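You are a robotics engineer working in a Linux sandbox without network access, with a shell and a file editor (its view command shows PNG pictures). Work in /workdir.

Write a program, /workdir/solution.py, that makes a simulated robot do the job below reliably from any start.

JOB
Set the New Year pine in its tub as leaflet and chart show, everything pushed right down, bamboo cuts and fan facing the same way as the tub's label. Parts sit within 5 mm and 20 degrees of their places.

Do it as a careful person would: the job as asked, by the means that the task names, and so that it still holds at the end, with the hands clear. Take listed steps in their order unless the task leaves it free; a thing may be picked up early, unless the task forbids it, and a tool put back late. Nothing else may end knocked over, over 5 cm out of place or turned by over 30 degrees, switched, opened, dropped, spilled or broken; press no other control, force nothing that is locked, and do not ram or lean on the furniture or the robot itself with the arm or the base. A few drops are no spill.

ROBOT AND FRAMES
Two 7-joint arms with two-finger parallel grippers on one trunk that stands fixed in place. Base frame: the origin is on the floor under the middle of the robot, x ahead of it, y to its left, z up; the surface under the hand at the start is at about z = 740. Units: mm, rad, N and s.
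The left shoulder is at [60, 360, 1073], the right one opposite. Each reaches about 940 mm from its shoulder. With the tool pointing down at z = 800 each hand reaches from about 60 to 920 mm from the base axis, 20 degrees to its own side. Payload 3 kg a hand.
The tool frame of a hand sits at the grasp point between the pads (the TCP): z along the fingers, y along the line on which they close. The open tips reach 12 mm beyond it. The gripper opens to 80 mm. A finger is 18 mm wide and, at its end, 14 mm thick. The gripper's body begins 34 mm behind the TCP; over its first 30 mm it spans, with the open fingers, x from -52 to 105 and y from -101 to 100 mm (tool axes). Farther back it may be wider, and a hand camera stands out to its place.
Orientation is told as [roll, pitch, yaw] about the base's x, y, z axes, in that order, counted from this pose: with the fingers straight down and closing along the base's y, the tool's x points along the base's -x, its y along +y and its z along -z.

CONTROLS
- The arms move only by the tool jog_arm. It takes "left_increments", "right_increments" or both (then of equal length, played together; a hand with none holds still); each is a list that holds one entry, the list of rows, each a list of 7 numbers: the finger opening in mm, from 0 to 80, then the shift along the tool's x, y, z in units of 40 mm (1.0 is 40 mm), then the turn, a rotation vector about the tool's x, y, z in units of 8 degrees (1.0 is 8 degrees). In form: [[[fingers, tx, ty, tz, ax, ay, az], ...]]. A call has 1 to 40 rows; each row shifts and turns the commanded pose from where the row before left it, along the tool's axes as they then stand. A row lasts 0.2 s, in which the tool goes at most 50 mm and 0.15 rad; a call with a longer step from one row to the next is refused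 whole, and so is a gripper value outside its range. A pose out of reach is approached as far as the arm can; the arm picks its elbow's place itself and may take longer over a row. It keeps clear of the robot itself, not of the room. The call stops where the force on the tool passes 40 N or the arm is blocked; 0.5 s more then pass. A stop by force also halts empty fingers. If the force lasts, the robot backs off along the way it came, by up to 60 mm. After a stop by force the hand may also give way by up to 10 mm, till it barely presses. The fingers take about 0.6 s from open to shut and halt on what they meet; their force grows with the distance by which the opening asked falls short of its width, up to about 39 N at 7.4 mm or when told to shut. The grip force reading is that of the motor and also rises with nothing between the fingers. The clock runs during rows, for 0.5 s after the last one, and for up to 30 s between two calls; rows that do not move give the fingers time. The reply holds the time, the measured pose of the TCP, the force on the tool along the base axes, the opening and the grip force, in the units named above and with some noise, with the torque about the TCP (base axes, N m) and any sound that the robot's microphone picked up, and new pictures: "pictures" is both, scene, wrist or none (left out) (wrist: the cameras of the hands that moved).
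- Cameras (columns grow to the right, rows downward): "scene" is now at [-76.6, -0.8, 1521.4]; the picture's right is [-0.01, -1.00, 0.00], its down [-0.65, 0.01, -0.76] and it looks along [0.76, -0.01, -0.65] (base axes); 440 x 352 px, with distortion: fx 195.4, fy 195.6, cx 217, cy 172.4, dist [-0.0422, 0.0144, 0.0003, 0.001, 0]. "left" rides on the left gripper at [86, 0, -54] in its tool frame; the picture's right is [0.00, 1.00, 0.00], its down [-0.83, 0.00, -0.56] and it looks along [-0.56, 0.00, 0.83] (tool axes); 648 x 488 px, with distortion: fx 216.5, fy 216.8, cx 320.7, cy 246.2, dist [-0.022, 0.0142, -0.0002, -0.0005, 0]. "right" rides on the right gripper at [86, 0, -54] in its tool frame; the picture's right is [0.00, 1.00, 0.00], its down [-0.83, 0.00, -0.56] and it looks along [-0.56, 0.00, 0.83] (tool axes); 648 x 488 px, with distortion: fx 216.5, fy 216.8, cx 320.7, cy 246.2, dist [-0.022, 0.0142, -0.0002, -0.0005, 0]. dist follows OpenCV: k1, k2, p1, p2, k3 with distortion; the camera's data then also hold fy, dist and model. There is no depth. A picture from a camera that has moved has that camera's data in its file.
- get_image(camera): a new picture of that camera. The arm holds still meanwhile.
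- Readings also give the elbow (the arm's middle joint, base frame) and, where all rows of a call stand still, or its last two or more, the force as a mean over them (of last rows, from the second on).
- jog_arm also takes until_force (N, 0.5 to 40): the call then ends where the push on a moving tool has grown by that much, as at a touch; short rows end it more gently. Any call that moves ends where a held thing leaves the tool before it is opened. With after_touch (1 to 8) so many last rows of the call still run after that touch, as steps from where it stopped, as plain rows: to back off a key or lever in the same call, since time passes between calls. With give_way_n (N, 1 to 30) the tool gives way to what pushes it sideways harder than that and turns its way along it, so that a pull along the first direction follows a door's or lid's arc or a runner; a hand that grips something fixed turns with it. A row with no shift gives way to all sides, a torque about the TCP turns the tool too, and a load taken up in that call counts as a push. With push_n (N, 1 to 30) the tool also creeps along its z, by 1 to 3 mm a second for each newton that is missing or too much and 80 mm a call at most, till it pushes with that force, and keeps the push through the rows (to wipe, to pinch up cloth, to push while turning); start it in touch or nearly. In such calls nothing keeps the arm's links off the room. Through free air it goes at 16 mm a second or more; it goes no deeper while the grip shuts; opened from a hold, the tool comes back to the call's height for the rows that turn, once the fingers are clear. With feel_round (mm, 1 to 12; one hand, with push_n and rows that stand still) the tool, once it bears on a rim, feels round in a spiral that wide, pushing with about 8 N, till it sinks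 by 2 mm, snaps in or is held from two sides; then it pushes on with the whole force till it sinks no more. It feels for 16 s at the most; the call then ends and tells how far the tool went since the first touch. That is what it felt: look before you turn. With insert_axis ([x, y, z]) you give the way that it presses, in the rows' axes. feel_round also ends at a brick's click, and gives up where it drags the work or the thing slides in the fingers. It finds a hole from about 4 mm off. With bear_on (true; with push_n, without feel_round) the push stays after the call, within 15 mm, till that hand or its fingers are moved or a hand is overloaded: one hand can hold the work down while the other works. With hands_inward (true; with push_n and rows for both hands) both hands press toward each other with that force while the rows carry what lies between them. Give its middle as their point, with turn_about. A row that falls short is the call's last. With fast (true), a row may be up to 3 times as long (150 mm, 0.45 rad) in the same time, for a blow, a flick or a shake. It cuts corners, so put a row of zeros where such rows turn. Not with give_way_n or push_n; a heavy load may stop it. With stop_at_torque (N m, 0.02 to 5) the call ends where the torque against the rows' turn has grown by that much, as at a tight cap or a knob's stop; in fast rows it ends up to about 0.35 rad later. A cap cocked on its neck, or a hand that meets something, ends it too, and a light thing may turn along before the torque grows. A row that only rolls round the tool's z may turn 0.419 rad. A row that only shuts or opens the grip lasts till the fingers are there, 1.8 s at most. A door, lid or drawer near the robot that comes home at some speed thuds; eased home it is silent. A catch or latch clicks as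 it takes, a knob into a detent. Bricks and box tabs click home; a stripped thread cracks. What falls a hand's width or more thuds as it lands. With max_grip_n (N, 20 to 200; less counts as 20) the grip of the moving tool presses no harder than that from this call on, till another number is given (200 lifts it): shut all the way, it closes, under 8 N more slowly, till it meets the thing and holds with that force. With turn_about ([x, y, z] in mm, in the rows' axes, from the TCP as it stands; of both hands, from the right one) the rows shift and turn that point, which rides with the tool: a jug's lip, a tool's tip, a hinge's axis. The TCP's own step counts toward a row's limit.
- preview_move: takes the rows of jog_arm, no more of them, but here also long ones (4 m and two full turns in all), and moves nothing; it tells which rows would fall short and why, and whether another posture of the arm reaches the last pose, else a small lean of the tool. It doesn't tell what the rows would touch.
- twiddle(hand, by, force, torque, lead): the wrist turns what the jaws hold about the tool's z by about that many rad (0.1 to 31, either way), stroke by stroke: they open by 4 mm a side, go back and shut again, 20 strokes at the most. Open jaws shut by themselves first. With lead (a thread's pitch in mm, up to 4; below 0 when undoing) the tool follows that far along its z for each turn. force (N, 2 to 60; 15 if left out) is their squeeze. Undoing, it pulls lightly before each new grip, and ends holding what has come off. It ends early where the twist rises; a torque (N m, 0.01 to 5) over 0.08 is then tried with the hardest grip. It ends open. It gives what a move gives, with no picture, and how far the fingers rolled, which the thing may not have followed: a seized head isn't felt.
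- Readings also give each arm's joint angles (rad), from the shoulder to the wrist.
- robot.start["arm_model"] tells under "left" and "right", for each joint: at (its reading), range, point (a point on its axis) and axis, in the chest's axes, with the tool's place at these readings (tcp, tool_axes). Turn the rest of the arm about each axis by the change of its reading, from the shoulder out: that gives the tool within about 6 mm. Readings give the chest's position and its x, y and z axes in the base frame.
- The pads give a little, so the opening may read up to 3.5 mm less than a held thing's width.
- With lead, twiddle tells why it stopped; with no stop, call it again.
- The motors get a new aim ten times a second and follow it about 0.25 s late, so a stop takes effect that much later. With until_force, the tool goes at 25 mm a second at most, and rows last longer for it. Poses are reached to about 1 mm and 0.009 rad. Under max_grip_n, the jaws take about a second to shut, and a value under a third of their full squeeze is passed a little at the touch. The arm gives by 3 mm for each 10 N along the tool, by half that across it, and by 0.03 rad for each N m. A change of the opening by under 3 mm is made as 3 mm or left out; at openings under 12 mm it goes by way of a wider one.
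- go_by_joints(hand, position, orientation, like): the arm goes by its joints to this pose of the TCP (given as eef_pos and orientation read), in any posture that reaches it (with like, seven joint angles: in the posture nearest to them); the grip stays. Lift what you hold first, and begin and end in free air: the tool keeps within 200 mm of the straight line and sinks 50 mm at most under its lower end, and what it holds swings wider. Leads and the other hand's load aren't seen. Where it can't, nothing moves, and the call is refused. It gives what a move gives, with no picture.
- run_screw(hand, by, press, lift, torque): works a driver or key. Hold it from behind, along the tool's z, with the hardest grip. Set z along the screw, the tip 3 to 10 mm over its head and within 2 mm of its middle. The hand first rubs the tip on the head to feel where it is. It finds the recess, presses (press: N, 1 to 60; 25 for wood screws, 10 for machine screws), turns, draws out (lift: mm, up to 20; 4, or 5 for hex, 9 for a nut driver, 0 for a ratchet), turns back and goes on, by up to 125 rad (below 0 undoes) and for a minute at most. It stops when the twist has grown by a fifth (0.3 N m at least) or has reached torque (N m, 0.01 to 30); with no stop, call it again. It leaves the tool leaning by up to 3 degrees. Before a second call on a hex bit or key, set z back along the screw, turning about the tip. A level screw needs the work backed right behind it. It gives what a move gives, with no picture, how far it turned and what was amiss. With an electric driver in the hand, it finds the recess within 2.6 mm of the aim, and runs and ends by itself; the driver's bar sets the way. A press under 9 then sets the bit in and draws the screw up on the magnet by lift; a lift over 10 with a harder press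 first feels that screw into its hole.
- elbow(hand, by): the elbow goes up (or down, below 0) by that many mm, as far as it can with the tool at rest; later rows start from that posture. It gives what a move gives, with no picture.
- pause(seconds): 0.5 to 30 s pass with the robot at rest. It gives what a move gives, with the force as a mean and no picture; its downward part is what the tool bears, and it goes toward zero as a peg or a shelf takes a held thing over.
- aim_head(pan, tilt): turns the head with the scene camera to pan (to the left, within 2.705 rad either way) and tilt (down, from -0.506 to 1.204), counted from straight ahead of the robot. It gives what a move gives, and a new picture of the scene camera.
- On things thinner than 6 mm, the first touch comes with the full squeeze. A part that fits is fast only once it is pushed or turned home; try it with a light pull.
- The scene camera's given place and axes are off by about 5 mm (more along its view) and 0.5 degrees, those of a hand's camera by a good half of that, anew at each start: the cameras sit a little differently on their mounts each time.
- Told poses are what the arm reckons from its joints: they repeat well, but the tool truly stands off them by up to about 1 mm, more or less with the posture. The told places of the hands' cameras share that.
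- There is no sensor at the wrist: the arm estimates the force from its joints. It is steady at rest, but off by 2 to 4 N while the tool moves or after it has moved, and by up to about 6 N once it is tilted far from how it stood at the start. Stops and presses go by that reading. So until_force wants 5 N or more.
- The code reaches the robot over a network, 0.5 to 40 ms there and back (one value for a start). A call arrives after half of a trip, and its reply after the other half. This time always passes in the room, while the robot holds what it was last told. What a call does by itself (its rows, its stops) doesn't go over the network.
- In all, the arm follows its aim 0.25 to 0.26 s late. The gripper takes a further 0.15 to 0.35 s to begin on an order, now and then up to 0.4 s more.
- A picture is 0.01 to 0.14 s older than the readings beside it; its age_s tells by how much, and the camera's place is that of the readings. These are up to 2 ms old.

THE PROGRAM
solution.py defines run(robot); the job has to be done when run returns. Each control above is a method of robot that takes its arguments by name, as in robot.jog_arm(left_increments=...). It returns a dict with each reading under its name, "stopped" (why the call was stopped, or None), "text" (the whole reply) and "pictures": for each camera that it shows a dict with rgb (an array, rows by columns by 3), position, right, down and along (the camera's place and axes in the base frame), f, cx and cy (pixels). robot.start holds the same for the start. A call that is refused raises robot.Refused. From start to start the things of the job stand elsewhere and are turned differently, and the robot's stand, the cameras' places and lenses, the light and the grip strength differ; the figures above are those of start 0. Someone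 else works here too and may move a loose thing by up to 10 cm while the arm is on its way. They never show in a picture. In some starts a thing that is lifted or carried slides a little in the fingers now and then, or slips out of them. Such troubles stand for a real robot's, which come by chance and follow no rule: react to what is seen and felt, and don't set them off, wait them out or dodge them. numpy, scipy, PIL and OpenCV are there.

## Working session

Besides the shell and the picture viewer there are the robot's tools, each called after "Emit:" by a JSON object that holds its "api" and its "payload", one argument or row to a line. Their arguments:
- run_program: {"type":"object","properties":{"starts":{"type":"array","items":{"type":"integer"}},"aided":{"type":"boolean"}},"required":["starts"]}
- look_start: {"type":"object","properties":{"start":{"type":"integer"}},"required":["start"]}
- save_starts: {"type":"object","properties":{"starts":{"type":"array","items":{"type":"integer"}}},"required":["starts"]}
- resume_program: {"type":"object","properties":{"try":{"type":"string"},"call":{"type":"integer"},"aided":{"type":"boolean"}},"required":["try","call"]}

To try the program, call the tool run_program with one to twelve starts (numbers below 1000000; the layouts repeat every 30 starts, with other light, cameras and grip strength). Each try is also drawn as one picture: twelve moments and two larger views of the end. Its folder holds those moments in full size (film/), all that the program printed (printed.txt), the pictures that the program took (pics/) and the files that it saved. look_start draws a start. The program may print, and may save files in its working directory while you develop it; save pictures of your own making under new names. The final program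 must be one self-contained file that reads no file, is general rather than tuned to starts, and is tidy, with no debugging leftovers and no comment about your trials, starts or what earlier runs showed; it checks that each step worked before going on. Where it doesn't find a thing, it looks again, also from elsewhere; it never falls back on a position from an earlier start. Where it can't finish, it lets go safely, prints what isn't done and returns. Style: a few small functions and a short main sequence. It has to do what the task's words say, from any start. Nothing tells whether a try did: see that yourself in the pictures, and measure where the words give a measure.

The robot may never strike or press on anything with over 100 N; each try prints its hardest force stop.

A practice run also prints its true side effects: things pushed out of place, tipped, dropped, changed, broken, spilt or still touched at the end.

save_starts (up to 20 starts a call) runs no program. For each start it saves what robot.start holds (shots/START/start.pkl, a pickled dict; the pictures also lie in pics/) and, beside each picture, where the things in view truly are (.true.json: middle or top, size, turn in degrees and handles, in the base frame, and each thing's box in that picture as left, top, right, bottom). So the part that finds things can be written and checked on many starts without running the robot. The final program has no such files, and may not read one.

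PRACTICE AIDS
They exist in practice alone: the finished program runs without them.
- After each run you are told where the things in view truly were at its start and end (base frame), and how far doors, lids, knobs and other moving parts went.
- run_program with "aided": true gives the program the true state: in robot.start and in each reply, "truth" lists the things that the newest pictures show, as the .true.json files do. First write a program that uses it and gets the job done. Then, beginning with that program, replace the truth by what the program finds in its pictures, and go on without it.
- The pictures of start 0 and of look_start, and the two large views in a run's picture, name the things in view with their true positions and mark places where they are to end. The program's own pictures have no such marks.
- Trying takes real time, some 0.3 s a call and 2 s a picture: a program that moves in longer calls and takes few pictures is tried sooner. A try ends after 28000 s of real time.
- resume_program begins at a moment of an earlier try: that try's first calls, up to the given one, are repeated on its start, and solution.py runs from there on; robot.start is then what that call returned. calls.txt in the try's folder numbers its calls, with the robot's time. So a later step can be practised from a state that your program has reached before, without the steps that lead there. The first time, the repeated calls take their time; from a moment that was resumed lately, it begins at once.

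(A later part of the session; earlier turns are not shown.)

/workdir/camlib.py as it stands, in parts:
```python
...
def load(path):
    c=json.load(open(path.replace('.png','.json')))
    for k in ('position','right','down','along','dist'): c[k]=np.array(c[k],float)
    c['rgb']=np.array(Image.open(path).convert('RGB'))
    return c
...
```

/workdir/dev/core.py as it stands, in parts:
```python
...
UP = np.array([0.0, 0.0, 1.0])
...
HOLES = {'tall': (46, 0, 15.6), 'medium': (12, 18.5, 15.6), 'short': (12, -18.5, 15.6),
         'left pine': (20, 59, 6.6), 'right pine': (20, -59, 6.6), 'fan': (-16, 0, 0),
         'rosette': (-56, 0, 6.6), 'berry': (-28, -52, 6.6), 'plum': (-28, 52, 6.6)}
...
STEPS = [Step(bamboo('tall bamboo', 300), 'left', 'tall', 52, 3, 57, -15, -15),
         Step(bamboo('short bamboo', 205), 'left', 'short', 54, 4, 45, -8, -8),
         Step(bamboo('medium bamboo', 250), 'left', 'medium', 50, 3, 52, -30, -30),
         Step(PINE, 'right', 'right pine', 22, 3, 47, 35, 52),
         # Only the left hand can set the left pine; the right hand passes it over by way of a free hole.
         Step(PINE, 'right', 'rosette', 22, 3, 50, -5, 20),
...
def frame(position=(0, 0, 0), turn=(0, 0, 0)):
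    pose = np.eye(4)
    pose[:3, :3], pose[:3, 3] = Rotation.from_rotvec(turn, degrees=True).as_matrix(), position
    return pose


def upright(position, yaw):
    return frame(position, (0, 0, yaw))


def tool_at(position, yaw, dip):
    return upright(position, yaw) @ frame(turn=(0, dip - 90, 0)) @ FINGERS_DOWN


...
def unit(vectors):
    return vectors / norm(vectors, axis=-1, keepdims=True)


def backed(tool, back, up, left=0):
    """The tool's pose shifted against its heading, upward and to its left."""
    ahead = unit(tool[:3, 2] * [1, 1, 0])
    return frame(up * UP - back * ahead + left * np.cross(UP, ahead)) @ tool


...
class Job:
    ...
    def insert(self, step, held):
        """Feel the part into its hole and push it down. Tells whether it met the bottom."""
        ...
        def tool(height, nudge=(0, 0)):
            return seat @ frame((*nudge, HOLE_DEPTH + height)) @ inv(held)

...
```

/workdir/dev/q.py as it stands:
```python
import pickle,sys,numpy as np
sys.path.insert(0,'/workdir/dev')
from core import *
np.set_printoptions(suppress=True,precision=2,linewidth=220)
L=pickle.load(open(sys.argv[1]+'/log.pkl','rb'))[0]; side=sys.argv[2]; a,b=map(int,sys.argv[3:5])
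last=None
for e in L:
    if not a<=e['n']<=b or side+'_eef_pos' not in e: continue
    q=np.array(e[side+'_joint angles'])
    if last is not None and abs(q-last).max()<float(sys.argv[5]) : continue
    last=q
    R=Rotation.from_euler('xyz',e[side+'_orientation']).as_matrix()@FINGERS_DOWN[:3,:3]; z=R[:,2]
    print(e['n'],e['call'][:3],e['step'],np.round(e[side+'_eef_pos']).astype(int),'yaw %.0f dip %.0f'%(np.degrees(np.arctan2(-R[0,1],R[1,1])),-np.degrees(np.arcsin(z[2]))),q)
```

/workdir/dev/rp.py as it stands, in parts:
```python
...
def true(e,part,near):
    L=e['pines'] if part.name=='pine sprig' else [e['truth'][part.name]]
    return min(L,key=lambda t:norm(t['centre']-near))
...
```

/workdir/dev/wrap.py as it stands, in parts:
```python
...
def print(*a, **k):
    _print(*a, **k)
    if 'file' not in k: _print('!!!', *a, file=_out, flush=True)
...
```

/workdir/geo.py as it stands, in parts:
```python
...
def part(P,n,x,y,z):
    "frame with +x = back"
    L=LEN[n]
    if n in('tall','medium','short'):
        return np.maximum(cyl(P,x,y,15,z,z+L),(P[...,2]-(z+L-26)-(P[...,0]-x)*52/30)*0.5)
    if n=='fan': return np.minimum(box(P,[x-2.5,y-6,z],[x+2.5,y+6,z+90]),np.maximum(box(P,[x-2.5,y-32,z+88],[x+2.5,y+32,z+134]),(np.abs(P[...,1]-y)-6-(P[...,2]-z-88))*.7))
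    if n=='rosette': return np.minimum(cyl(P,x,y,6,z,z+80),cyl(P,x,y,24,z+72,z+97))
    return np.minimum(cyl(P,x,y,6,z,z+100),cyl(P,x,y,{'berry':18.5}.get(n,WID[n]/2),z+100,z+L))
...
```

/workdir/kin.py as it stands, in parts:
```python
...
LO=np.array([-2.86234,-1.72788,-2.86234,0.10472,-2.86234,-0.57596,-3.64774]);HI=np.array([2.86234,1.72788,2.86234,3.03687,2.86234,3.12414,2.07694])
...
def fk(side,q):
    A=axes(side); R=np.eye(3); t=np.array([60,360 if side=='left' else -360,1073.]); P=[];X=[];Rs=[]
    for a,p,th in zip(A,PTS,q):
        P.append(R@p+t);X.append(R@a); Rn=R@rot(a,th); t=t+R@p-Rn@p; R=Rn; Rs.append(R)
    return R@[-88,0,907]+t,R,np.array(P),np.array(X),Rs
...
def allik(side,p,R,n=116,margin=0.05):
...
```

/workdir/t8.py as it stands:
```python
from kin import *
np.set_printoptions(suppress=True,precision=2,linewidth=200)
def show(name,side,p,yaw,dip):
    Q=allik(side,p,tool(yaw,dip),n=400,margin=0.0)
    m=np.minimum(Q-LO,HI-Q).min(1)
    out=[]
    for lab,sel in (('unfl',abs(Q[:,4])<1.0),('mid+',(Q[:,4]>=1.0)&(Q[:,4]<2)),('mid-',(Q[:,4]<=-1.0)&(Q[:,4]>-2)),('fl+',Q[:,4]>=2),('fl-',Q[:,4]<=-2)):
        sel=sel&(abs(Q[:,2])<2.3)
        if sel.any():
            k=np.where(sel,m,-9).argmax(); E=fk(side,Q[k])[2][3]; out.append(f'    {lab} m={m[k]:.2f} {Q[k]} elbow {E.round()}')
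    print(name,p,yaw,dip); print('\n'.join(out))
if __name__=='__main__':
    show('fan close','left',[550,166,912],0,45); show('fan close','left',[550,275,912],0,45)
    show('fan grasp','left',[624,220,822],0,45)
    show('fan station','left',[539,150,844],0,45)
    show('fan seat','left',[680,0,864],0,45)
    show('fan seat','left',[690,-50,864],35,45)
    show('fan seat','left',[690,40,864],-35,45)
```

```bash
cd /workdir
cat > t9.py <<'E'
import sys; sys.path.insert(0,'dev')
from kin import *
from core import *
np.set_printoptions(suppress=True,precision=2,linewidth=200)
FEET={0:(770,360),1:(770,280),2:(770,200),3:(770,-200),4:(770,-360),6:(630,220),7:(630,-320),8:(630,-220),9:(770,-280)}
def fam(side,T):
    Q=allik(side,T[:3,3],T[:3,:3],n=200,margin=0.0); s=1 if side=='left' else -1
    if not len(Q): return [-1,-1,-1]
    Q=Q[(Q[:,1]>0)&(abs(Q[:,2])<2.9)|(Q[:,1]<0)]
    M=np.minimum(Q-LO,HI-Q)[:,3:].min(1)
    E=np.array([fk(side,q)[2][3] for q in Q]); 
    W=np.array([fk(side,q)[2][4] for q in Q]); S=np.array([60,360*s,1073.]); a=unit(W-S); e=E-S-((E-S)*a).sum(1)[:,None]*a
    up=unit(UP-a*a[:,2:]); sw=np.degrees(np.arctan2((e*np.cross(up,a)).sum(1)*s,(e*up).sum(1)))  # swivel, + = outward
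    r=[]
    for sel in ((abs(sw)<15)&(abs(Q[:,4])<1.9),(abs(sw)<40)&(abs(Q[:,4])<1.9),(sw>20)&(sw<90)&(Q[:,4]<-1.5)):
        r.append(M[sel].max() if sel.any() else -1)
    return r
tubs=[upright((x,y,840),w) for x in (695,770) for y in (-50,38) for w in (-35,0,35)]
for k,st in enumerate(STEPS):
    sg=1 if st.side=='left' else -1
    grasp=upright((0,0,st.part.length-st.below),st.pick)@tool_at((-st.back,0,0),0,st.dip)
    P={}
    feet=[upright((*FEET[k],748),0)] if k in FEET else [t@upright((-56,0,-50),0) for t in tubs]
    P['close']=[backed(f@grasp,70,90,l) for f in feet for l in (-55,55)]
    P['grasp']=[f@grasp for f in feet]
    P['station']=[upright((545,150*sg,770),-st.pick)@grasp]
    P['st57']=[frame((545,150*sg,770),(0,57-st.dip,0))@upright((0,0,0),-st.pick)@grasp]
    seats=[t@upright((*HOLES[st.hole][:2],-50),st.place-st.pick)@grasp for t in tubs]
    P['ready']=[backed(frame(50*UP)@s,70,60,45*(np.sign(HOLES[st.hole][1]) or sg)) for s in seats]
    P['seat']=seats
    print(k,st.part.name[:8],' '.join(f"{n} {np.min([fam(st.side,T) for T in L],0)}" for n,L in P.items()))
E
python t9.py
```

```text
0 tall bam close [ 0.87  0.92 -1.  ] grasp [ 0.98  1.17 -1.  ] station [0.55 0.58 0.58] st57 [0.55 0.58 0.58] ready [ 0.95  1.11 -1.  ] seat [ 0.91  0.92 -1.  ]
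1 short ba close [0.6  0.92 0.86] grasp [0.28 0.28 0.82] station [0.14 0.19 0.46] st57 [0.6  0.67 0.63] ready [0.49 0.7  0.37] seat [0.35 0.69 0.35]
2 medium b close [0.89 0.92 0.92] grasp [0.93 1.23 1.13] station [0.52 0.56 0.52] st57 [0.6 0.6 0.6] ready [ 0.86  0.86 -1.  ] seat [ 0.8   0.89 -1.  ]
3 pine spr close [ 0.89  0.9  -1.  ] grasp [0.85 1.12 1.11] station [0.28 0.63 0.48] st57 [0.63 0.65 0.63] ready [-1. -1. -1.] seat [ 0.58  0.79 -1.  ]
4 pine spr close [0.71 0.87 0.87] grasp [0.73 0.83 0.92] station [0.34 0.59 0.5 ] st57 [0.61 0.62 0.61] ready [ 0.66  0.71 -1.  ] seat [ 0.58  0.86 -1.  ]
5 pine spr close [ 0.6  0.7 -1. ] grasp [ 0.52  0.78 -1.  ] station [0.28 0.63 0.48] st57 [0.63 0.65 0.63] ready [-1. -1. -1.] seat [ 0.6   0.67 -1.  ]
6 gold fan close [-1.   -1.    0.43] grasp [-1.  -1.   0.4] station [-1.    0.02  0.37] st57 [0.29 0.75 0.59] ready [0.17 0.52 0.06] seat [0.09 0.2  0.12]
7 purple r close [0.15 0.15 0.49] grasp [0.03 0.03 0.57] station [0.13 0.16 0.49] st57 [0.32 0.72 0.58] ready [ 0.26  0.6  -1.  ] seat [0.2  0.28 0.09]
8 red berr close [0.5  0.59 0.54] grasp [0.17 0.17 0.72] station [0.26 0.28 0.49] st57 [0.55 0.66 0.59] ready [ 0.6   0.65 -1.  ] seat [ 0.4   0.75 -1.  ]
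9 plum blo close [0.72 0.84 0.9 ] grasp [0.67 0.86 0.95] station [0.31 0.64 0.5 ] st57 [0.6  0.64 0.6 ] ready [-1. -1. -1.] seat [0.55 0.81 0.37]
```

```bash
cd /workdir; python dev/q.py runs/013_start1 right 186 460 0.25; cat t6.py; cat geo.py
```

```text
186 go_ 6 [ 450 -328 1171] yaw 15 dip 65 [ 0.25 -0.8  -0.17  2.65 -0.08  0.85 -0.12]
187 jog 7 [ 545 -356 1020] yaw 13 dip 65 [ 0.34 -0.27 -0.35  2.66  0.03  0.32 -0.26]
188 jog 7 [ 548 -276 1020] yaw -0 dip 65 [ 0.17 -0.23 -0.01  2.62 -0.23  0.32  0.36]
189 jog 7 [ 547 -198 1020] yaw -12 dip 65 [ 0.09 -0.17  0.24  2.52 -0.44  0.44  0.92]
191 jog 7 [ 544 -328 1060] yaw 5 dip 50 [ 0.23 -0.35 -0.23  2.76 -0.31  0.02  0.2 ]
192 jog 7 [ 570 -383  925] yaw 5 dip 50 [ 0.31  0.18 -0.53  2.68 -0.6  -0.45  0.38]
193 jog 7 [ 561 -272  925] yaw 5 dip 50 [ 0.75  0.16 -0.55  2.73  0.04 -0.42  0.11]
194 jog 7 [ 584 -325  879] yaw 5 dip 50 [ 0.43  0.36 -0.45  2.63 -0.35 -0.55  0.34]
198 jog 7 [ 544 -148  858] yaw 0 dip 49 [-1.76 -0.58  2.3   2.6   0.1  -0.42  0.64]
201 jog 7 [ 545 -148  987] yaw -0 dip 50 [-1.03 -0.38  1.56  2.64  0.24 -0.08  0.4 ]
202 jog 7 [574 -21 987] yaw 1 dip 50 [-1.26 -0.56  1.91  2.32  0.28  0.1   0.56]
203 jog 7 [642  25 948] yaw 1 dip 50 [-1.63 -0.72  2.22  2.01  0.32  0.14  0.56]
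209 jog 7 [ 533   23 1060] yaw 1 dip 49 [-0.91 -0.61  1.61  2.28  0.29  0.32  0.61]
210 jog 7 [ 450 -330 1169] yaw 15 dip 65 [-0.18 -0.8   0.19  2.64  0.33  0.89 -0.43]
211 jog 8 [ 546 -355 1020] yaw 13 dip 65 [-0.17 -0.26  0.2   2.64  0.39  0.35 -0.52]
212 jog 8 [ 548 -277 1020] yaw 0 dip 65 [-0.36 -0.27  0.57  2.63  0.17  0.32  0.07]
213 jog 8 [ 546 -198 1020] yaw -13 dip 65 [-0.56 -0.27  0.93  2.53 -0.07  0.41  0.67]
215 jog 8 [ 541 -233 1060] yaw 10 dip 50 [-0.04 -0.32  0.35  2.73  0.24  0.02 -0.07]
216 jog 8 [ 570 -286  979] yaw 10 dip 50 [ 0.45 -0.03 -0.35  2.72 -0.17 -0.25  0.1 ]
217 jog 8 [ 550 -177  979] yaw 10 dip 50 [ 0.65  0.07 -0.02  2.49  1.36 -0.29 -0.99]
218 jog 8 [ 583 -228  934] yaw 10 dip 50 [ 0.36  0.17 -0.04  2.63  0.27 -0.36 -0.13]
223 jog 8 [ 589 -225  977] yaw 10 dip 50 [ 0.63  0.07 -0.25  2.59  0.55 -0.24 -0.37]
224 jog 8 [ 521 -238 1060] yaw 10 dip 50 [ 1.65 -0.38 -1.03  2.41  1.88 -0.59 -1.78]
225 jog 8 [ 493 -274 1102] yaw 12 dip 55 [ 0.72 -0.25 -0.41  2.21  2.86 -0.57 -2.87]
226 go_ 8 [ 450 -331 1170] yaw 15 dip 65 [ 0.27 -0.81 -0.19  2.65 -0.09  0.85 -0.12]
227 jog 8 [ 526 -345 1050] yaw 11 dip 65 [ 0.28 -0.39 -0.27  2.68 -0.07  0.41 -0.14]
228 jog 8 [ 529 -267 1050] yaw -2 dip 65 [ 0.16 -0.34  0.04  2.64 -0.19  0.42  0.39]
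229 jog 8 [ 526 -189 1050] yaw -14 dip 65 [ 0.07 -0.28  0.32  2.53 -0.34  0.55  0.9 ]
231 jog 8 [ 540 -234 1058] yaw 10 dip 50 [ 0.17 -0.3   0.04  2.73 -0.36  0.03  0.38]
232 jog 8 [ 571 -285  979] yaw 10 dip 50 [-0.15 -0.03  0.23  2.71 -0.27 -0.25  0.19]
233 jog 8 [ 550 -177  980] yaw 10 dip 50 [ 0.04  0.08  0.59  2.5   1.34 -0.33 -0.99]
234 jog 8 [ 582 -224  934] yaw 10 dip 50 [-0.13  0.23  0.59  2.56  0.79 -0.42 -0.64]
238 jog 8 [ 543 -150  911] yaw -0 dip 50 [ 1.38  0.36 -0.72  2.57  0.78 -0.33 -0.06]
241 jog 8 [ 543 -149 1041] yaw -0 dip 50 [ 2.29  0.65 -1.72  2.53  1.03  0.23 -0.22]
242 jog 8 [ 621  -97 1041] yaw 20 dip 50 [ 1.72  0.29 -1.2   2.27  0.91  0.13 -0.59]
243 jog 8 [ 671  -27 1002] yaw 20 dip 50 [ 1.41  0.57 -0.89  1.98  1.1   0.21 -0.61]
246 jog 8 [670 -28 931] yaw 20 dip 50 [ 1.23  0.65 -0.65  1.92  1.36  0.1  -0.87]
249 jog 8 [ 570  -67 1061] yaw 20 dip 50 [ 2.21  0.35 -1.61  2.37  0.86  0.16 -0.44]
250 jog 8 [ 450 -328 1170] yaw 15 dip 65 [ 2.35  1.01 -2.52  2.59  0.84  1.16 -0.82]
251 go_ 8 [ 450 -330 1170] yaw 15 dip 65 [ 0.28 -0.81 -0.2   2.65 -0.1   0.85 -0.1 ]
252 jog 9 [ 545 -356 1021] yaw 13 dip 65 [ 0.36 -0.28 -0.38  2.66 -0.01  0.32 -0.24]
253 jog 9 [ 548 -277 1020] yaw 0 dip 65 [ 0.21 -0.23 -0.05  2.62 -0.24  0.33  0.37]
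254 jog 9 [ 546 -198 1020] yaw -12 dip 65 [ 0.14 -0.17  0.2   2.52 -0.45  0.45  0.93]
256 jog 9 [ 677 -285 1060] yaw 5 dip 50 [ 0.09  0.05  0.01  2.33 -0.17  0.06  0.18]
257 jog 9 [ 702 -340  999] yaw 5 dip 50 [-0.16  0.23  0.2   2.29  0.07 -0.07 -0.13]
258 jog 9 [ 693 -231  999] yaw 5 dip 50 [ 0.59  0.25 -0.4   2.28 -0.06 -0.06  0.2 ]
259 jog 9 [ 723 -283  955] yaw 5 dip 50 [ 0.19  0.38 -0.08  2.2   0.   -0.13  0.04]
263 jog 9 [ 544 -150  929] yaw 0 dip 50 [-0.91  0.31  1.28  2.45 -1.84  0.47  1.95]
266 jog 9 [ 543 -150 1060] yaw -0 dip 50 [-0.27 -0.28  0.64  2.58 -0.6   0.17  0.98]
267 jog 9 [ 591  104 1062] yaw 12 dip 50 [-0.1   0.45  0.95  1.87 -1.25  0.69  1.38]
271 jog 9 [668  77 950] yaw 12 dip 50 [-0.01  0.72  0.75  1.72 -1.5   0.59  1.45]
274 jog 9 [ 563   53 1060] yaw 13 dip 50 [-0.23  0.23  0.97  2.09 -1.13  0.52  1.35]
275 jog 9 [ 450 -330 1169] yaw 15 dip 64 [ 0.06 -0.79 -0.01  2.66  0.12  0.84 -0.28]
import re,sys
s=open('t4.py').read()
s=s.replace("tall=(0,46),medium=(-19,12),short=(19,12),pineL=(-60,20),pineR=(60,20)","tall=(0,46),medium=(-18.5,12),short=(18.5,12),pineL=(-59,20),pineR=(59,20)")
s=re.sub(r"STEPS=\[.*?\)\]\n",sys.argv[1]+"\n",s,flags=re.S)
s=s.replace("insp,(T-70*fwd(yb)+40*UP,R2),","insp,(T-70*fwd(yb)+60*UP+45*sg*fwd(yb+90),R2),").replace("T-70*fwd(yb)+40*UP","T-70*fwd(yb)+60*UP+45*sg*fwd(yb+90)")
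exec(s)
from kin import *
def boxpts(lo,hi,s=4):
    ax=[np.linspace(a,b,max(2,int((b-a)/s)+1)) for a,b in zip(lo,hi)]
    G=np.stack(np.meshgrid(*ax,indexing='ij'),-1).reshape(-1,3)
    return G[((G==np.array(lo))|(G==np.array(hi))).any(1)]
def fingers(gap):
    P=[]
    for z in np.arange(12,-35,-2.):
        out=14 if z>-4 else min(26,14+(-4-z)*12/18); inn=0 if z>-5 else min(11,(-5-z)*0.3)
        w=9 if z>-5 else 10.5
        for x in (-w,-w/2,0,w/2,w):
            for y in np.linspace(inn,out,5):
                P+= [[x,gap/2+y,z],[x,-gap/2-y,z]]
    return np.array(P)
def body():
    B=boxpts([-1,-101,-115],[1,101,-34],1.0); B=B[np.random.RandomState(0).rand(len(B))<0]
    P=[]
    for b in (34,40,50,60,75,92,110,122):
        w=np.interp(b,[34,40,92,122],[17,20,31,22])
        for y in np.linspace(-102,102,35):
            ww=w if abs(y)<40 else np.interp(abs(y),[40,102],[w,min(w,20)])
            for x in (np.linspace(-ww,ww,7) if b==34 or abs(y)>101 else (-ww,ww)): P.append([x,y,-b])
    P=[np.array(P),boxpts([-52,-13,-80],[-29,13,-44],6)]
    c=boxpts([-12,-14,-12],[12,14,12],8)@Ry(np.array(-0.59)).T+[92,0,-64]; P.append(c)
    P.append(np.linspace([25,0,-93],[82,0,-72],8))
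    t=np.linspace(0,2*np.pi,24,endpoint=False)
    for b,r in ((107,45),(130,45),(160,45),(190,47),(220,48),(255,45)): P.append(np.c_[r*np.cos(t),r*np.sin(t),-b+0*t])
    for b in (115,150):
        for r in (60,88):
            for s in (-25,25): P.append([[-r*.707+s*.707,-r*.707-s*.707,-b]])
    return np.vstack(P)
BODY=body()
def cyl(P,x,y,r,z0,z1):
    a=np.hypot(P[...,0]-x,P[...,1]-y)-r; b=np.maximum(z0-P[...,2],P[...,2]-z1)
    return np.where((a>0)&(b>0),np.hypot(a,b),np.maximum(a,b))
def box(P,lo,hi):
    d=np.maximum(np.array(lo)-P,P-np.array(hi)); return np.linalg.norm(np.maximum(d,0),axis=-1)+np.minimum(d.max(-1),0)
LEN=dict(tall=300,medium=250,short=205,pineL=205,pineR=205,plum=183,berry=163,fan=134,rosette=97)
WID=dict(tall=30,medium=30,short=30,pineL=40,pineR=40,plum=35,berry=34,fan=12,rosette=48)
HOLE=dict(tall=(0,44.5),medium=(-19,10),short=(19,10),pineL=(-60,18),pineR=(60,18),plum=(-53,-30.5),berry=(53,-30.5),fan=(0,-18.5),rosette=(0,-59))
HOME=dict(tall=(770,360),medium=(770,200),short=(770,280),pineL=(770,-200),pineR=(770,-360),plum=(770,-280),berry=(630,-220),fan=(630,220),rosette=(630,-320))
def part(P,n,x,y,z):
    "frame with +x = back"
    L=LEN[n]
    if n in('tall','medium','short'):
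        return np.maximum(cyl(P,x,y,15,z,z+L),(P[...,2]-(z+L-26)-(P[...,0]-x)*52/30)*0.5)
    if n=='fan': return np.minimum(box(P,[x-2.5,y-6,z],[x+2.5,y+6,z+90]),np.maximum(box(P,[x-2.5,y-32,z+88],[x+2.5,y+32,z+134]),(np.abs(P[...,1]-y)-6-(P[...,2]-z-88))*.7))
    if n=='rosette': return np.minimum(cyl(P,x,y,6,z,z+80),cyl(P,x,y,24,z+72,z+97))
    return np.minimum(cyl(P,x,y,6,z,z+100),cyl(P,x,y,{'berry':18.5}.get(n,WID[n]/2),z+100,z+L))
def intub(P,names):
    d=cyl(P,0,0,88,740,842)
    for n in names: d=np.minimum(d,part(P,n,HOLE[n][1],-HOLE[n][0],790))
    return d
def handclear(n,names,h,yaw,dip,up=0,back=0,gap=None):
    R=tool(yaw,dip); f=np.array([np.cos(np.radians(yaw)),np.sin(np.radians(yaw)),0])
    p=np.array([HOLE[n][1],-HOLE[n][0],790+LEN[n]-h+up])-back*f
    F=fingers((gap or WID[n])+6)@R.T+p; B=BODY@R.T+p
    own=part(B,n,HOLE[n][1],-HOLE[n][0],790+up).min()
    return min(intub(np.vstack([F,B]),names).min(),own)
def place(tub,u,v):
    a=np.radians(tub[2]); return np.array([tub[0]+v*np.cos(a)+u*np.sin(a),tub[1]+v*np.sin(a)-u*np.cos(a)])
def nsol(side,p,R):
    Q=allik(side,p,R,n=58,margin=0.08)
    Q=Q[(Q[:,3]>0.75)&(np.abs(Q[:,1])<1.45)&(np.abs(Q[:,0])<1.7)]
    return len(Q)
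TUBS=[(x,y,a) for x in (690,775) for y in (-55,45) for a in (-36,-12,12,36)]
```

```bash
cd /workdir; cat t4.py; cat t7.py | head -40
```

```text
from geo import *
import geo,sys
HOLE.update(tall=(0,46),medium=(-19,12),short=(19,12),pineL=(-60,20),pineR=(60,20),plum=(-52,-28),berry=(52,-28),fan=(0,-16),rosette=(0,-56))
HOME.update(pineR=(770,-200),pineL=(770,-360))
UP=np.array([0,0,1.])
def fwd(y): return np.array([np.cos(np.radians(y)),np.sin(np.radians(y)),0])
BLOCKS=[([748,165,740],[792,395,782]),([600,195,740],[660,245,782]),([748,-385,740],[792,-175,782]),([605,-350,740],[655,-190,782]),([517,-620,700],[1250,620,740])]
def world(P,tub,athome,placed):
    a=np.radians(tub[2]); Q=(P-[tub[0],tub[1],0])@Rz(np.array(a))
    D={'tub':cyl(Q,0,0,88,740,840).min()}
    for n,hn in placed.items(): D[n+'*']=part(Q,n,HOLE[hn][1],-HOLE[hn][0],790).min()
    for n in athome: D[n]=part(P,n,*HOME[n],748).min()
    D['block']=min(box(P,*b).min() for b in BLOCKS)
    return D
def sweep(way,gap,held,tub,athome,placed):
    worst=(99,''); H=np.vstack([fingers(gap)[::2],BODY])
    for k,((p0,R0_),(p1,R1)) in enumerate(zip(way,way[1:])):
        rv=Rot.from_matrix(R0_.T@R1).as_rotvec(); n=int(max(np.linalg.norm(p1-p0)/12,np.linalg.norm(rv)/.08,1))
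        for t in np.linspace(0,1,n+1):
            R=R0_@Rot.from_rotvec(rv*t).as_matrix(); p=p0+(p1-p0)*t
            P=(H if held is None else np.vstack([H,held]))@R.T+p
            D=world(P,tub,athome,placed); m=min(D,key=D.get)
            if D[m]<worst[0]: worst=(round(D[m],1),m,k,round(t,1))
    return worst
def heldpts(n,h,back,dip):
    t=np.linspace(0,6.28,10); P=[]
    for z in np.linspace(0,LEN[n],14):
        r=15 if WID[n]==30 else 6 if z<95 and not(n=='rosette' and z>70) else 3 if n=='fan' else WID[n]/2
        P+=list(np.c_[back+r*np.cos(t),r*np.sin(t),0*t+z-LEN[n]+h])
    return np.array(P)@tool(0,dip)
# name side h dip back pickyaw placeyaw hole
STEPS=[('tall','left',50,55,3,-15,-15,'tall'),('short','left',54,45,4,-8,-8,'short'),('medium','left',48,50,3,-30,-30,'medium'),
('pineR','right',22,45,3,-8,52,'pineR'),('pineL','right',22,50,3,10,20,'rosette'),('pineL','left',22,50,3,-20,-58,'pineL'),
('fan','left',60,45,6,0,0,'fan'),('rosette','right',10,50,2,10,0,'rosette'),('berry','right',22,50,2,10,20,'berry'),('plum','right',22,50,2,0,12,'plum')]
TUBS=[(x,y,a) for x in (692,773) for y in (-52,42) for a in (-35,0,35)]
if __name__=='__main__':
  athome=list(HOME); placed={}
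  for n,side,h,dip,back,y0,y1,hn in STEPS:
    sg=1 if side=='left' else -1
    staged=n in placed
    if staged: del placed[n]
    else: athome.remove(n)
    res={}
    for tub in TUBS:
        park=(np.array([480,330*sg,1150.]),tool(0,60))
        ya=y0+(tub[2] if staged else 0)
        foot=np.array([*place(tub,*HOLE['rosette']),790]) if staged else np.array([*HOME[n],748.])
        R=tool(ya,dip); G=foot+(LEN[n]-h)*UP-back*fwd(ya); look=G-45*fwd(ya)+45*UP
        r={'pick':sweep([park,(np.r_[look[:2]-40*fwd(ya)[:2],max(look[2]+40,1060)],R),(look,R),(G,R)],WID[n]+24,None,tub,athome,placed)}
        r['self']=(round(part(np.vstack([BODY@R.T+G-foot]),n,0,0,0).min(),1),)
        hp=heldpts(n,h,back,dip); up=(LEN[n]-h)*UP
        top=G+((900 if side=='left' else 965)-foot[2])*UP
        yb=y1+tub[2]; R2=tool(yb,dip); T=np.array([*place(tub,*HOLE[hn]),840])+up-back*fwd(yb)
        insp=(np.array([530,150*sg,880])+up,tool(0,dip))
        r['lift']=sweep([(G,R),(top,R)],WID[n],None,tub,athome,placed)
        r['carry']=sweep([(top,R),(np.r_[540,top[1:]],R),insp,(T-70*fwd(yb)+40*UP,R2),(T+25*UP,R2)],WID[n],hp,tub,athome,placed)
        r['down']=sweep([(T+25*UP,R2),(T-50*UP,R2)],WID[n],None,tub,athome,placed)
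        off=T-50*UP-60*R2[:,2]
        r['off']=sweep([(T-50*UP,R2),(off,R2),(np.r_[off[:2]-70*fwd(yb)[:2],max(off[2]+30,1060)],R2),park],WID[n]+16,None,tub,athome,placed)
        r['ik']=(min(nsol(side,p,R2) for p in (T+25*UP,T-50*UP,T-70*fwd(yb)+40*UP)),)
        r['ikpick']=(min(nsol(side,p,R) for p in (G,top)),)
        for k,v in r.items():
            if k not in res or v[0]<res[k][0][0]: res[k]=(v,tub)
    print(n,side,'|',' | '.join(f'{k} {" ".join(map(str,v[0]))}'+(f' {v[1]}' if v[0][0]<4 else '') for k,v in res.items()))
    placed[n]=hn
from t4 import *
HOLE.update(pineL=(-59,20),pineR=(59,20),medium=(-18.5,12),short=(18.5,12))
def bestq4(side,p,R):
    Q=allik(side,p,R,n=116,margin=0.03); return round(float(Q[:,3].max()),2) if len(Q) else None
for n,side,h,ys in (('pineR','right',22,(56,52,48,44)),('pineL','left',22,(-58,-54,-50,-46,-42))):
  for dip in (45,47,50):
    for y1 in ys:
        out=[]
        for tub in ([(773,-52,-35),(773,-25,-35),(750,-52,-35),(773,-52,-25)] if side=='left' else [(773,45,35)]):
            yb=y1+tub[2]; R=tool(yb,dip); T=np.array([*place(tub,*HOLE[n]),840])+(LEN[n]-h)*UP
            out.append(bestq4(side,T+20*UP,R))
        c=min(intub(np.vstack([fingers(g),BODY])@tool(y1,dip).T+[HOLE[n][1],-HOLE[n][0],790+LEN[n]-h+up]-3*fwd(y1),['tall','medium','short']).min() for up,g in((0,56),(35,40),(70,40)))
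        print(n,dip,y1,out,round(c,1))
```

```bash
cd /workdir; B="('tall','left',52,57,3,-15,-15,'tall'),('short','left',54,SD,4,-8,-8,'short'),('medium','left',50,52,3,-30,-30,'medium'),('pineR','right',22,47,3,35,52,'pineR'),('pineL','right',22,50,3,-5,20,'rosette'),('pineL','left',22,47,3,-25,-56,'pineL'),('fan','left',60,45,6,0,0,'fan')"
python t6.py "STEPS=[${B/SD/45},('rosette','right',10,58,2,15,0,'rosette'),('berry','right',22,56,2,10,20,'berry'),('plum','right',22,54,2,5,12,'plum')]" | sed -n '2p;8,10p' &
python t6.py "STEPS=[${B/SD/48},('rosette','right',10,62,2,22,0,'rosette'),('berry','right',22,60,2,10,25,'berry'),('plum','right',22,50,2,5,12,'plum')]" | sed -n '2p;8,10p' > o2.txt; wait; cat o2.txt
```

```text
short left | pick 12.2 medium 2 1.0 | self 14.9 | lift 12.2 medium 0 0.1 | carry 5.3 tall* 3 1.0 | down 5.3 tall* 0 1.0 | off 5.2 tall* 0 0.0 | ik 6 | ikpick 23
rosette right | pick 13.0 berry 2 1.0 | self 14.0 | lift 13.0 berry 0 0.2 | carry 20.6 fan* 3 1.0 | down 22.1 tub 0 1.0 | off 21.9 berry 0 0.2 | ik 8 | ikpick 20
berry right | pick 49.6 pineR* 2 1.0 | self 6.7 | lift 49.6 pineR* 0 0.0 | carry 12.1 pineR* 3 1.0 | down 4.4 fan* 0 1.0 | off 6.9 fan* 0 0.0 | ik 13 | ikpick 19
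plum right | pick 47.4 pineR* 2 1.0 | self 7.1 | lift 47.4 pineR* 0 0.2 | carry -2.8 rosette* 3 0.6 (692, -52, -35) | down 15.5 berry* 0 1.0 | off 15.5 berry* 0 0.0 | ik 0 (773, 42, -35) | ikpick 14
short left | pick 10.3 medium 2 1.0 | self 13.5 | lift 10.3 medium 0 0.1 | carry 5.4 tall* 3 1.0 | down 5.4 tall* 0 0.0 | off 5.4 tall* 0 0.0 | ik 8 | ikpick 21
rosette right | pick 22.0 berry 2 1.0 | self 15.0 | lift 22.0 berry 0 0.0 | carry 20.6 fan* 3 1.0 | down 21.6 fan* 0 1.0 | off 21.6 fan* 0 0.0 | ik 8 | ikpick 23
berry right | pick 47.0 pineR* 2 1.0 | self 7.1 | lift 47.0 pineR* 0 0.3 | carry 11.7 pineR* 3 1.0 | down 3.8 pineR* 0 1.0 (692, -52, -35) | off 3.8 pineR* 0 0.0 (692, -52, -35) | ik 11 | ikpick 19
plum right | pick 47.7 pineR* 2 1.0 | self 7.5 | lift 47.7 pineR* 0 0.0 | carry -2.8 rosette* 3 0.6 (692, -52, -35) | down 13.1 berry* 0 1.0 | off 13.1 berry* 0 0.0 | ik 6 | ikpick 17
```

```bash
cd /workdir; awk '/===== 5/,/===== 6/' runs/014_start2/dev.txt | cut -c1-420; grep -h PREVIEW runs/014_start2/dev.txt | head -2 | cut -c1-500; python - <<'E'
import json,glob
T=[]
for f in sorted(glob.glob('shots/*/pics/*scene.true.json'),key=lambda f:int(f.split('/')[1])):
    d=json.load(open(f)); d=d if isinstance(d,list) else d.get('things',d)
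    t=[t for t in d if t['name']=='straw tub'][0]; T.append((int(f.split('/')[1]),*t['centre'][:2],t['yaw']+90))
print(T)
E
```

```text
===== 5 pine sprig left 358.6
    270 fit_shaft foot [706.48   5.26 790.4 ] lean [-0.05  0.09] yaw -30.3 | mid-true [ 0.39 -0.58  0.9 ] tilt 0 yaw -5.0 [1. 1.] 
    277 pick foot off [-1.    0.61 -0.01] lean [ 0.27 -0.07] gap 38.4 
    285 fit_shaft foot [542.76 149.36 770.16] lean [ 0.42 -0.01] yaw 25.1 | mid-true [ 0.52  0.34 -0.34] tilt 0 yaw 50.0 [1. 1.] 
    287 measure foot off [-1.98  0.46 -0.65] lean [ 0.62 -0.01] gap 38.4 
    289 fit_tub [ 0.18 -1.03  0.4   0.56] [1.] 5 holes 
    289 fit_tub [ 0.34 -1.02  0.4   0.56] [1.] 1 holes 
    291 free [-0.8   0.5  69.76] [ 0.41 -0.1 ] [-0.1, -0.9, -0.2]
    293 free [ 1.46 -0.07 57.59] [-0.39  0.06] [-0.7, -0.7, 1.2]
    294 free [-0.04  0.67 35.76] [ 0.13 -0.21] [-1.2, -1.2, 0.4]
    295 touch [ 0.2   0.47 -0.64] [ 0.13 -0.21] [-1.0, -0.4, 1.2]
    300 resemblance 0.63 
    END [ 0.47 -0.27 -0.5 ] tilt 0 yaw -9.0 [790.0, 995.0] tub [755.0, -22.0] -31.0
===== 6 gold fan left 413.0
    PREVIEW {'stopped': None, 'text': 'every row is in reach', 'every row is in reach': '', 'pictures': {}}
    PREVIEW {'stopped': None, 'text': 'left hand would fall short: row 16 (row 16: joint 7 at its end (1 is at the shoulder); short by 19.0 mm and 0.017 rad; another posture of the arm reaches the last pose)', 'left hand would fall short': 'row 16 (row 16: joint 7 at its end (1 is at the shoulder); short by 19.0 mm and 0.017 rad; another posture of the arm reaches the last pose)', 'pictures': {}}
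[(0, 756.0, -9.0, 21.0), (1, 700.0, 25.0, 1.0), (2, 755.0, -22.0, -31.0), (3, 739.0, -30.0, 11.0), (4, 757.0, 31.0, 10.0), (5, 701.0, 27.0, 34.0), (6, 724.0, -18.0, 31.0), (7, 695.0, -21.0, -8.0), (8, 736.0, -19.0, -33.0), (9, 768.0, -19.0, 30.0), (10, 770.0, -3.0, -30.0), (11, 735.0, -50.0, 15.0), (12, 760.0, -3.0, -6.0), (13, 717.0, -18.0, -11.0), (14, 703.0, -1.0, 5.0), (15, 695.0, -20.0, 14.0), (16, 705.0, 13.0, 13.0), (17, 766.0, -25.0, 27.0), (18, 725.0, 38.0, -4.0), (19, 721.0, 15.0, -26.0)]
```

```bash
cd /workdir; awk '/===== 5/,/===== 6/' runs/014_start10/dev.txt | cut -c1-300; grep -h -A3 "SHORT" runs/014_start2/dev.txt | cut -c1-200 | head -12
```

```text
===== 5 pine sprig left 367.2
    271 fit_shaft foot [723.57  23.5  788.83] lean [0.6  0.34] yaw -29.6 | mid-true [ 0.65 -1.89 -1.68] tilt 2 yaw -4.0 [0.76 0.89] 
    278 pick foot off [-1.19 -0.21  0.01] lean [ 0.16 -0.1 ] gap 38.8 
    286 fit_shaft foot [543.39 148.41 768.17] lean [0.41 0.73] yaw 25.0 | mid-true [ 0.13  0.71 -2.34] tilt 1 yaw 50.0 [1. 1.] 
    288 measure foot off [-3.61 -1.99 -0.73] lean [0.79 0.6 ] gap 38.8 
    PREVIEW {'stopped': None, 'text': 'left hand would fall short: row 20 (row 20: joint 1 at its end (1 is at the shoulder); short by 6.0 mm and 0.0 rad; another posture of the arm reaches the last pose)', 'left hand would fall short': 'row 20 (row 20: joint 1 at its end (1 is at the shoulder); sho
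    290 SHORT left [-5.67  0.21 -2.36] [ 855.27  113.89 1082.56] [ 2.85 -1.34 -1.64  0.74 -0.7   1.3  -1.09]
    290 fit_tub [ 0.46  0.45 -1.17  0.39] [1.] 5 holes 
    290 fit_tub [ 0.45  0.51 -1.17  0.39] [1.] 1 holes 
    292 free [ 0.4   1.91 70.44] [-0.29 -0.2 ] [1.5, 0.4, 1.1]
    294 free [-0.55 -0.95 57.44] [0.2  0.12] [1.0, -1.5, 1.3]
    295 free [-0.06 -1.01 35.64] [0.2  0.12] [0.8, 0.2, 1.3]
    296 touch [ 0.53 -1.03 -0.66] [0.2  0.12] [1.0, -1.9, 0.5]
    301 resemblance 0.57 
    END [ 0.18 -0.1  -0.5 ] tilt 0 yaw -6.0 [790.0, 995.0] tub [770.0, -3.0] -30.0
===== 6 gold fan left 423.2
    105 SHORT left [ 0.6  -0.72 44.73] [540.8  149.32 920.17] [ 0.18  0.01  0.17  2.45 -1.82  0.26  2.09]
    111 fit_shaft foot [543.75 149.59 814.56] lean [ 0.84 -0.22] yaw 7.9 | mid-true [-0.74  0.2   0.04] tilt 1 yaw 7.0 [0.73 0.88] 
    112 measure foot off [-0.83  0.67  0.67] lean [ 0.53 -0.1 ] gap 28.8 
    114 fit_tub [ 0.24 -0.26  0.4   0.43] [0.72] 8 holes 
--
    317 SHORT left [  0.5 -11.3   1.1] [549.  277.  912.4] [-1.98 -0.33  2.23  2.77  0.01 -0.57  0.37]
    317 fit_shaft foot [627.9  220.13 748.4 ] lean [-0.34  0.07] yaw 0.0 | mid-true [-1.49  0.2   0.4 ] tilt 1 yaw 0.0 [1.   0.97] 
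    317 faced 0.0 
    PREVIEW {'stopped': None, 'text': 'left hand would fall short: row 4 (row 4: joint 6 at its end (1 is at the shoulder); short by 20.0 mm and 0.0 rad; another posture of the arm reaches the last po
    319 SHORT left [-8.97  0.14 18.73] [576.47 220.26 867.37] [-1.97 -0.5   2.33  2.65  0.05 -0.57  0.5 ]
    PREVIEW {'stopped': None, 'text': 'left hand would fall short: row 1, 2, 3, 4 (row 1: joint 6 at its end (1 is at the shoulder); short by 8.0 mm and 0.0 rad; another posture of the arm reaches the
    321 SHORT left [-47.77  -0.91  57.33] [621.47 220.21 822.37] [-2.   -0.52  2.35  2.63  0.03 -0.58  0.52]
```

```bash
cd /workdir; cat > t10.py <<'E'
import sys; sys.path.insert(0,'dev')
from kin import *
from core import *
rs=np.random.RandomState(0); N=600
tubs=[(rs.uniform(690,772),rs.uniform(-50,50),rs.uniform(-35,35)) for _ in range(N)]
def q4(side,T):
    Q=allik(side,T[:3,3],T[:3,:3],n=80,margin=0.03); return Q[:,3].max() if len(Q) else 0
for k in (3,5,8,9):
    st=STEPS[k]; sg=1 if st.side=='left' else -1
    grasp=upright((0,0,st.part.length-st.below),st.pick)@tool_at((-st.back,0,0),0,st.dip)
    R=[]
    for x,y,w in tubs:
        o=upright((x,y,840),w)@upright((*HOLES[st.hole][:2],0),st.place-st.pick)@grasp; s=np.sign(HOLES[st.hole][1])
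        R.append([q4(st.side,T) for T in (frame(7*UP)@o,frame(20*UP)@o,backed(o,70,60,45*s),backed(o,70,60,-45*s))])
    R=np.array(R); print(k,(R==0).mean(0).round(3),(R<0.6).mean(0).round(3),(R<0.8).mean(0).round(3))
E
python t10.py
```

```text
3 [0.    0.    0.007 0.   ] [0.    0.    0.008 0.   ] [0.    0.    0.015 0.   ]
5 [0.    0.    0.007 0.   ] [0.    0.    0.012 0.   ] [0.   0.   0.02 0.  ]
8 [0. 0. 0. 0.] [0. 0. 0. 0.] [0. 0. 0. 0.]
9 [0. 0. 0. 0.] [0. 0. 0. 0.] [0. 0. 0. 0.]
```

```bash
cd /workdir; cp dev/core.py dev/core_v3b.py; python - <<'E'
from t8 import *
Q=allik('left',[450,330,1170],tool(-15,65),n=120,margin=0.0)
for q in Q:
    E=fk('left',q)[2][3]
    if q[1]>0 and E[1]>450: print(q,E.round())
E
```

```text
[-2.72  0.83  2.82  2.65 -0.25  0.87  0.01] [ -94.  458. 1344.]
[-2.65  0.85  2.77  2.65 -0.31  0.88  0.06] [ -91.  474. 1339.]
[-2.59  0.87  2.72  2.64 -0.37  0.9   0.1 ] [ -86.  490. 1335.]
[-2.53  0.89  2.67  2.64 -0.44  0.92  0.15] [ -81.  506. 1329.]
[-2.46  0.92  2.62  2.63 -0.5   0.94  0.2 ] [ -75.  522. 1322.]
[-2.4   0.94  2.57  2.62 -0.56  0.97  0.25] [ -69.  538. 1315.]
[-2.33  0.98  2.53  2.62 -0.63  1.01  0.3 ] [ -61.  555. 1306.]
[-2.27  1.02  2.49  2.61 -0.69  1.04  0.35] [ -52.  572. 1295.]
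[-2.2   1.06  2.45  2.6  -0.75  1.09  0.39] [ -41.  589. 1283.]
[-2.13  1.11  2.42  2.59 -0.82  1.14  0.44] [ -29.  606. 1269.]
[-2.06  1.17  2.39  2.58 -0.88  1.2   0.49] [ -14.  623. 1252.]
[-1.98  1.23  2.36  2.57 -0.95  1.27  0.54] [   3.  639. 1233.]
[-1.89  1.31  2.34  2.56 -1.01  1.36  0.59] [  24.  654. 1210.]
[-1.8   1.4   2.33  2.55 -1.08  1.46  0.63] [  48.  667. 1183.]
[-1.7   1.5   2.33  2.54 -1.16  1.58  0.68] [  79.  677. 1151.]
[-1.58  1.63  2.35  2.53 -1.24  1.72  0.73] [ 117.  679. 1113.]
```

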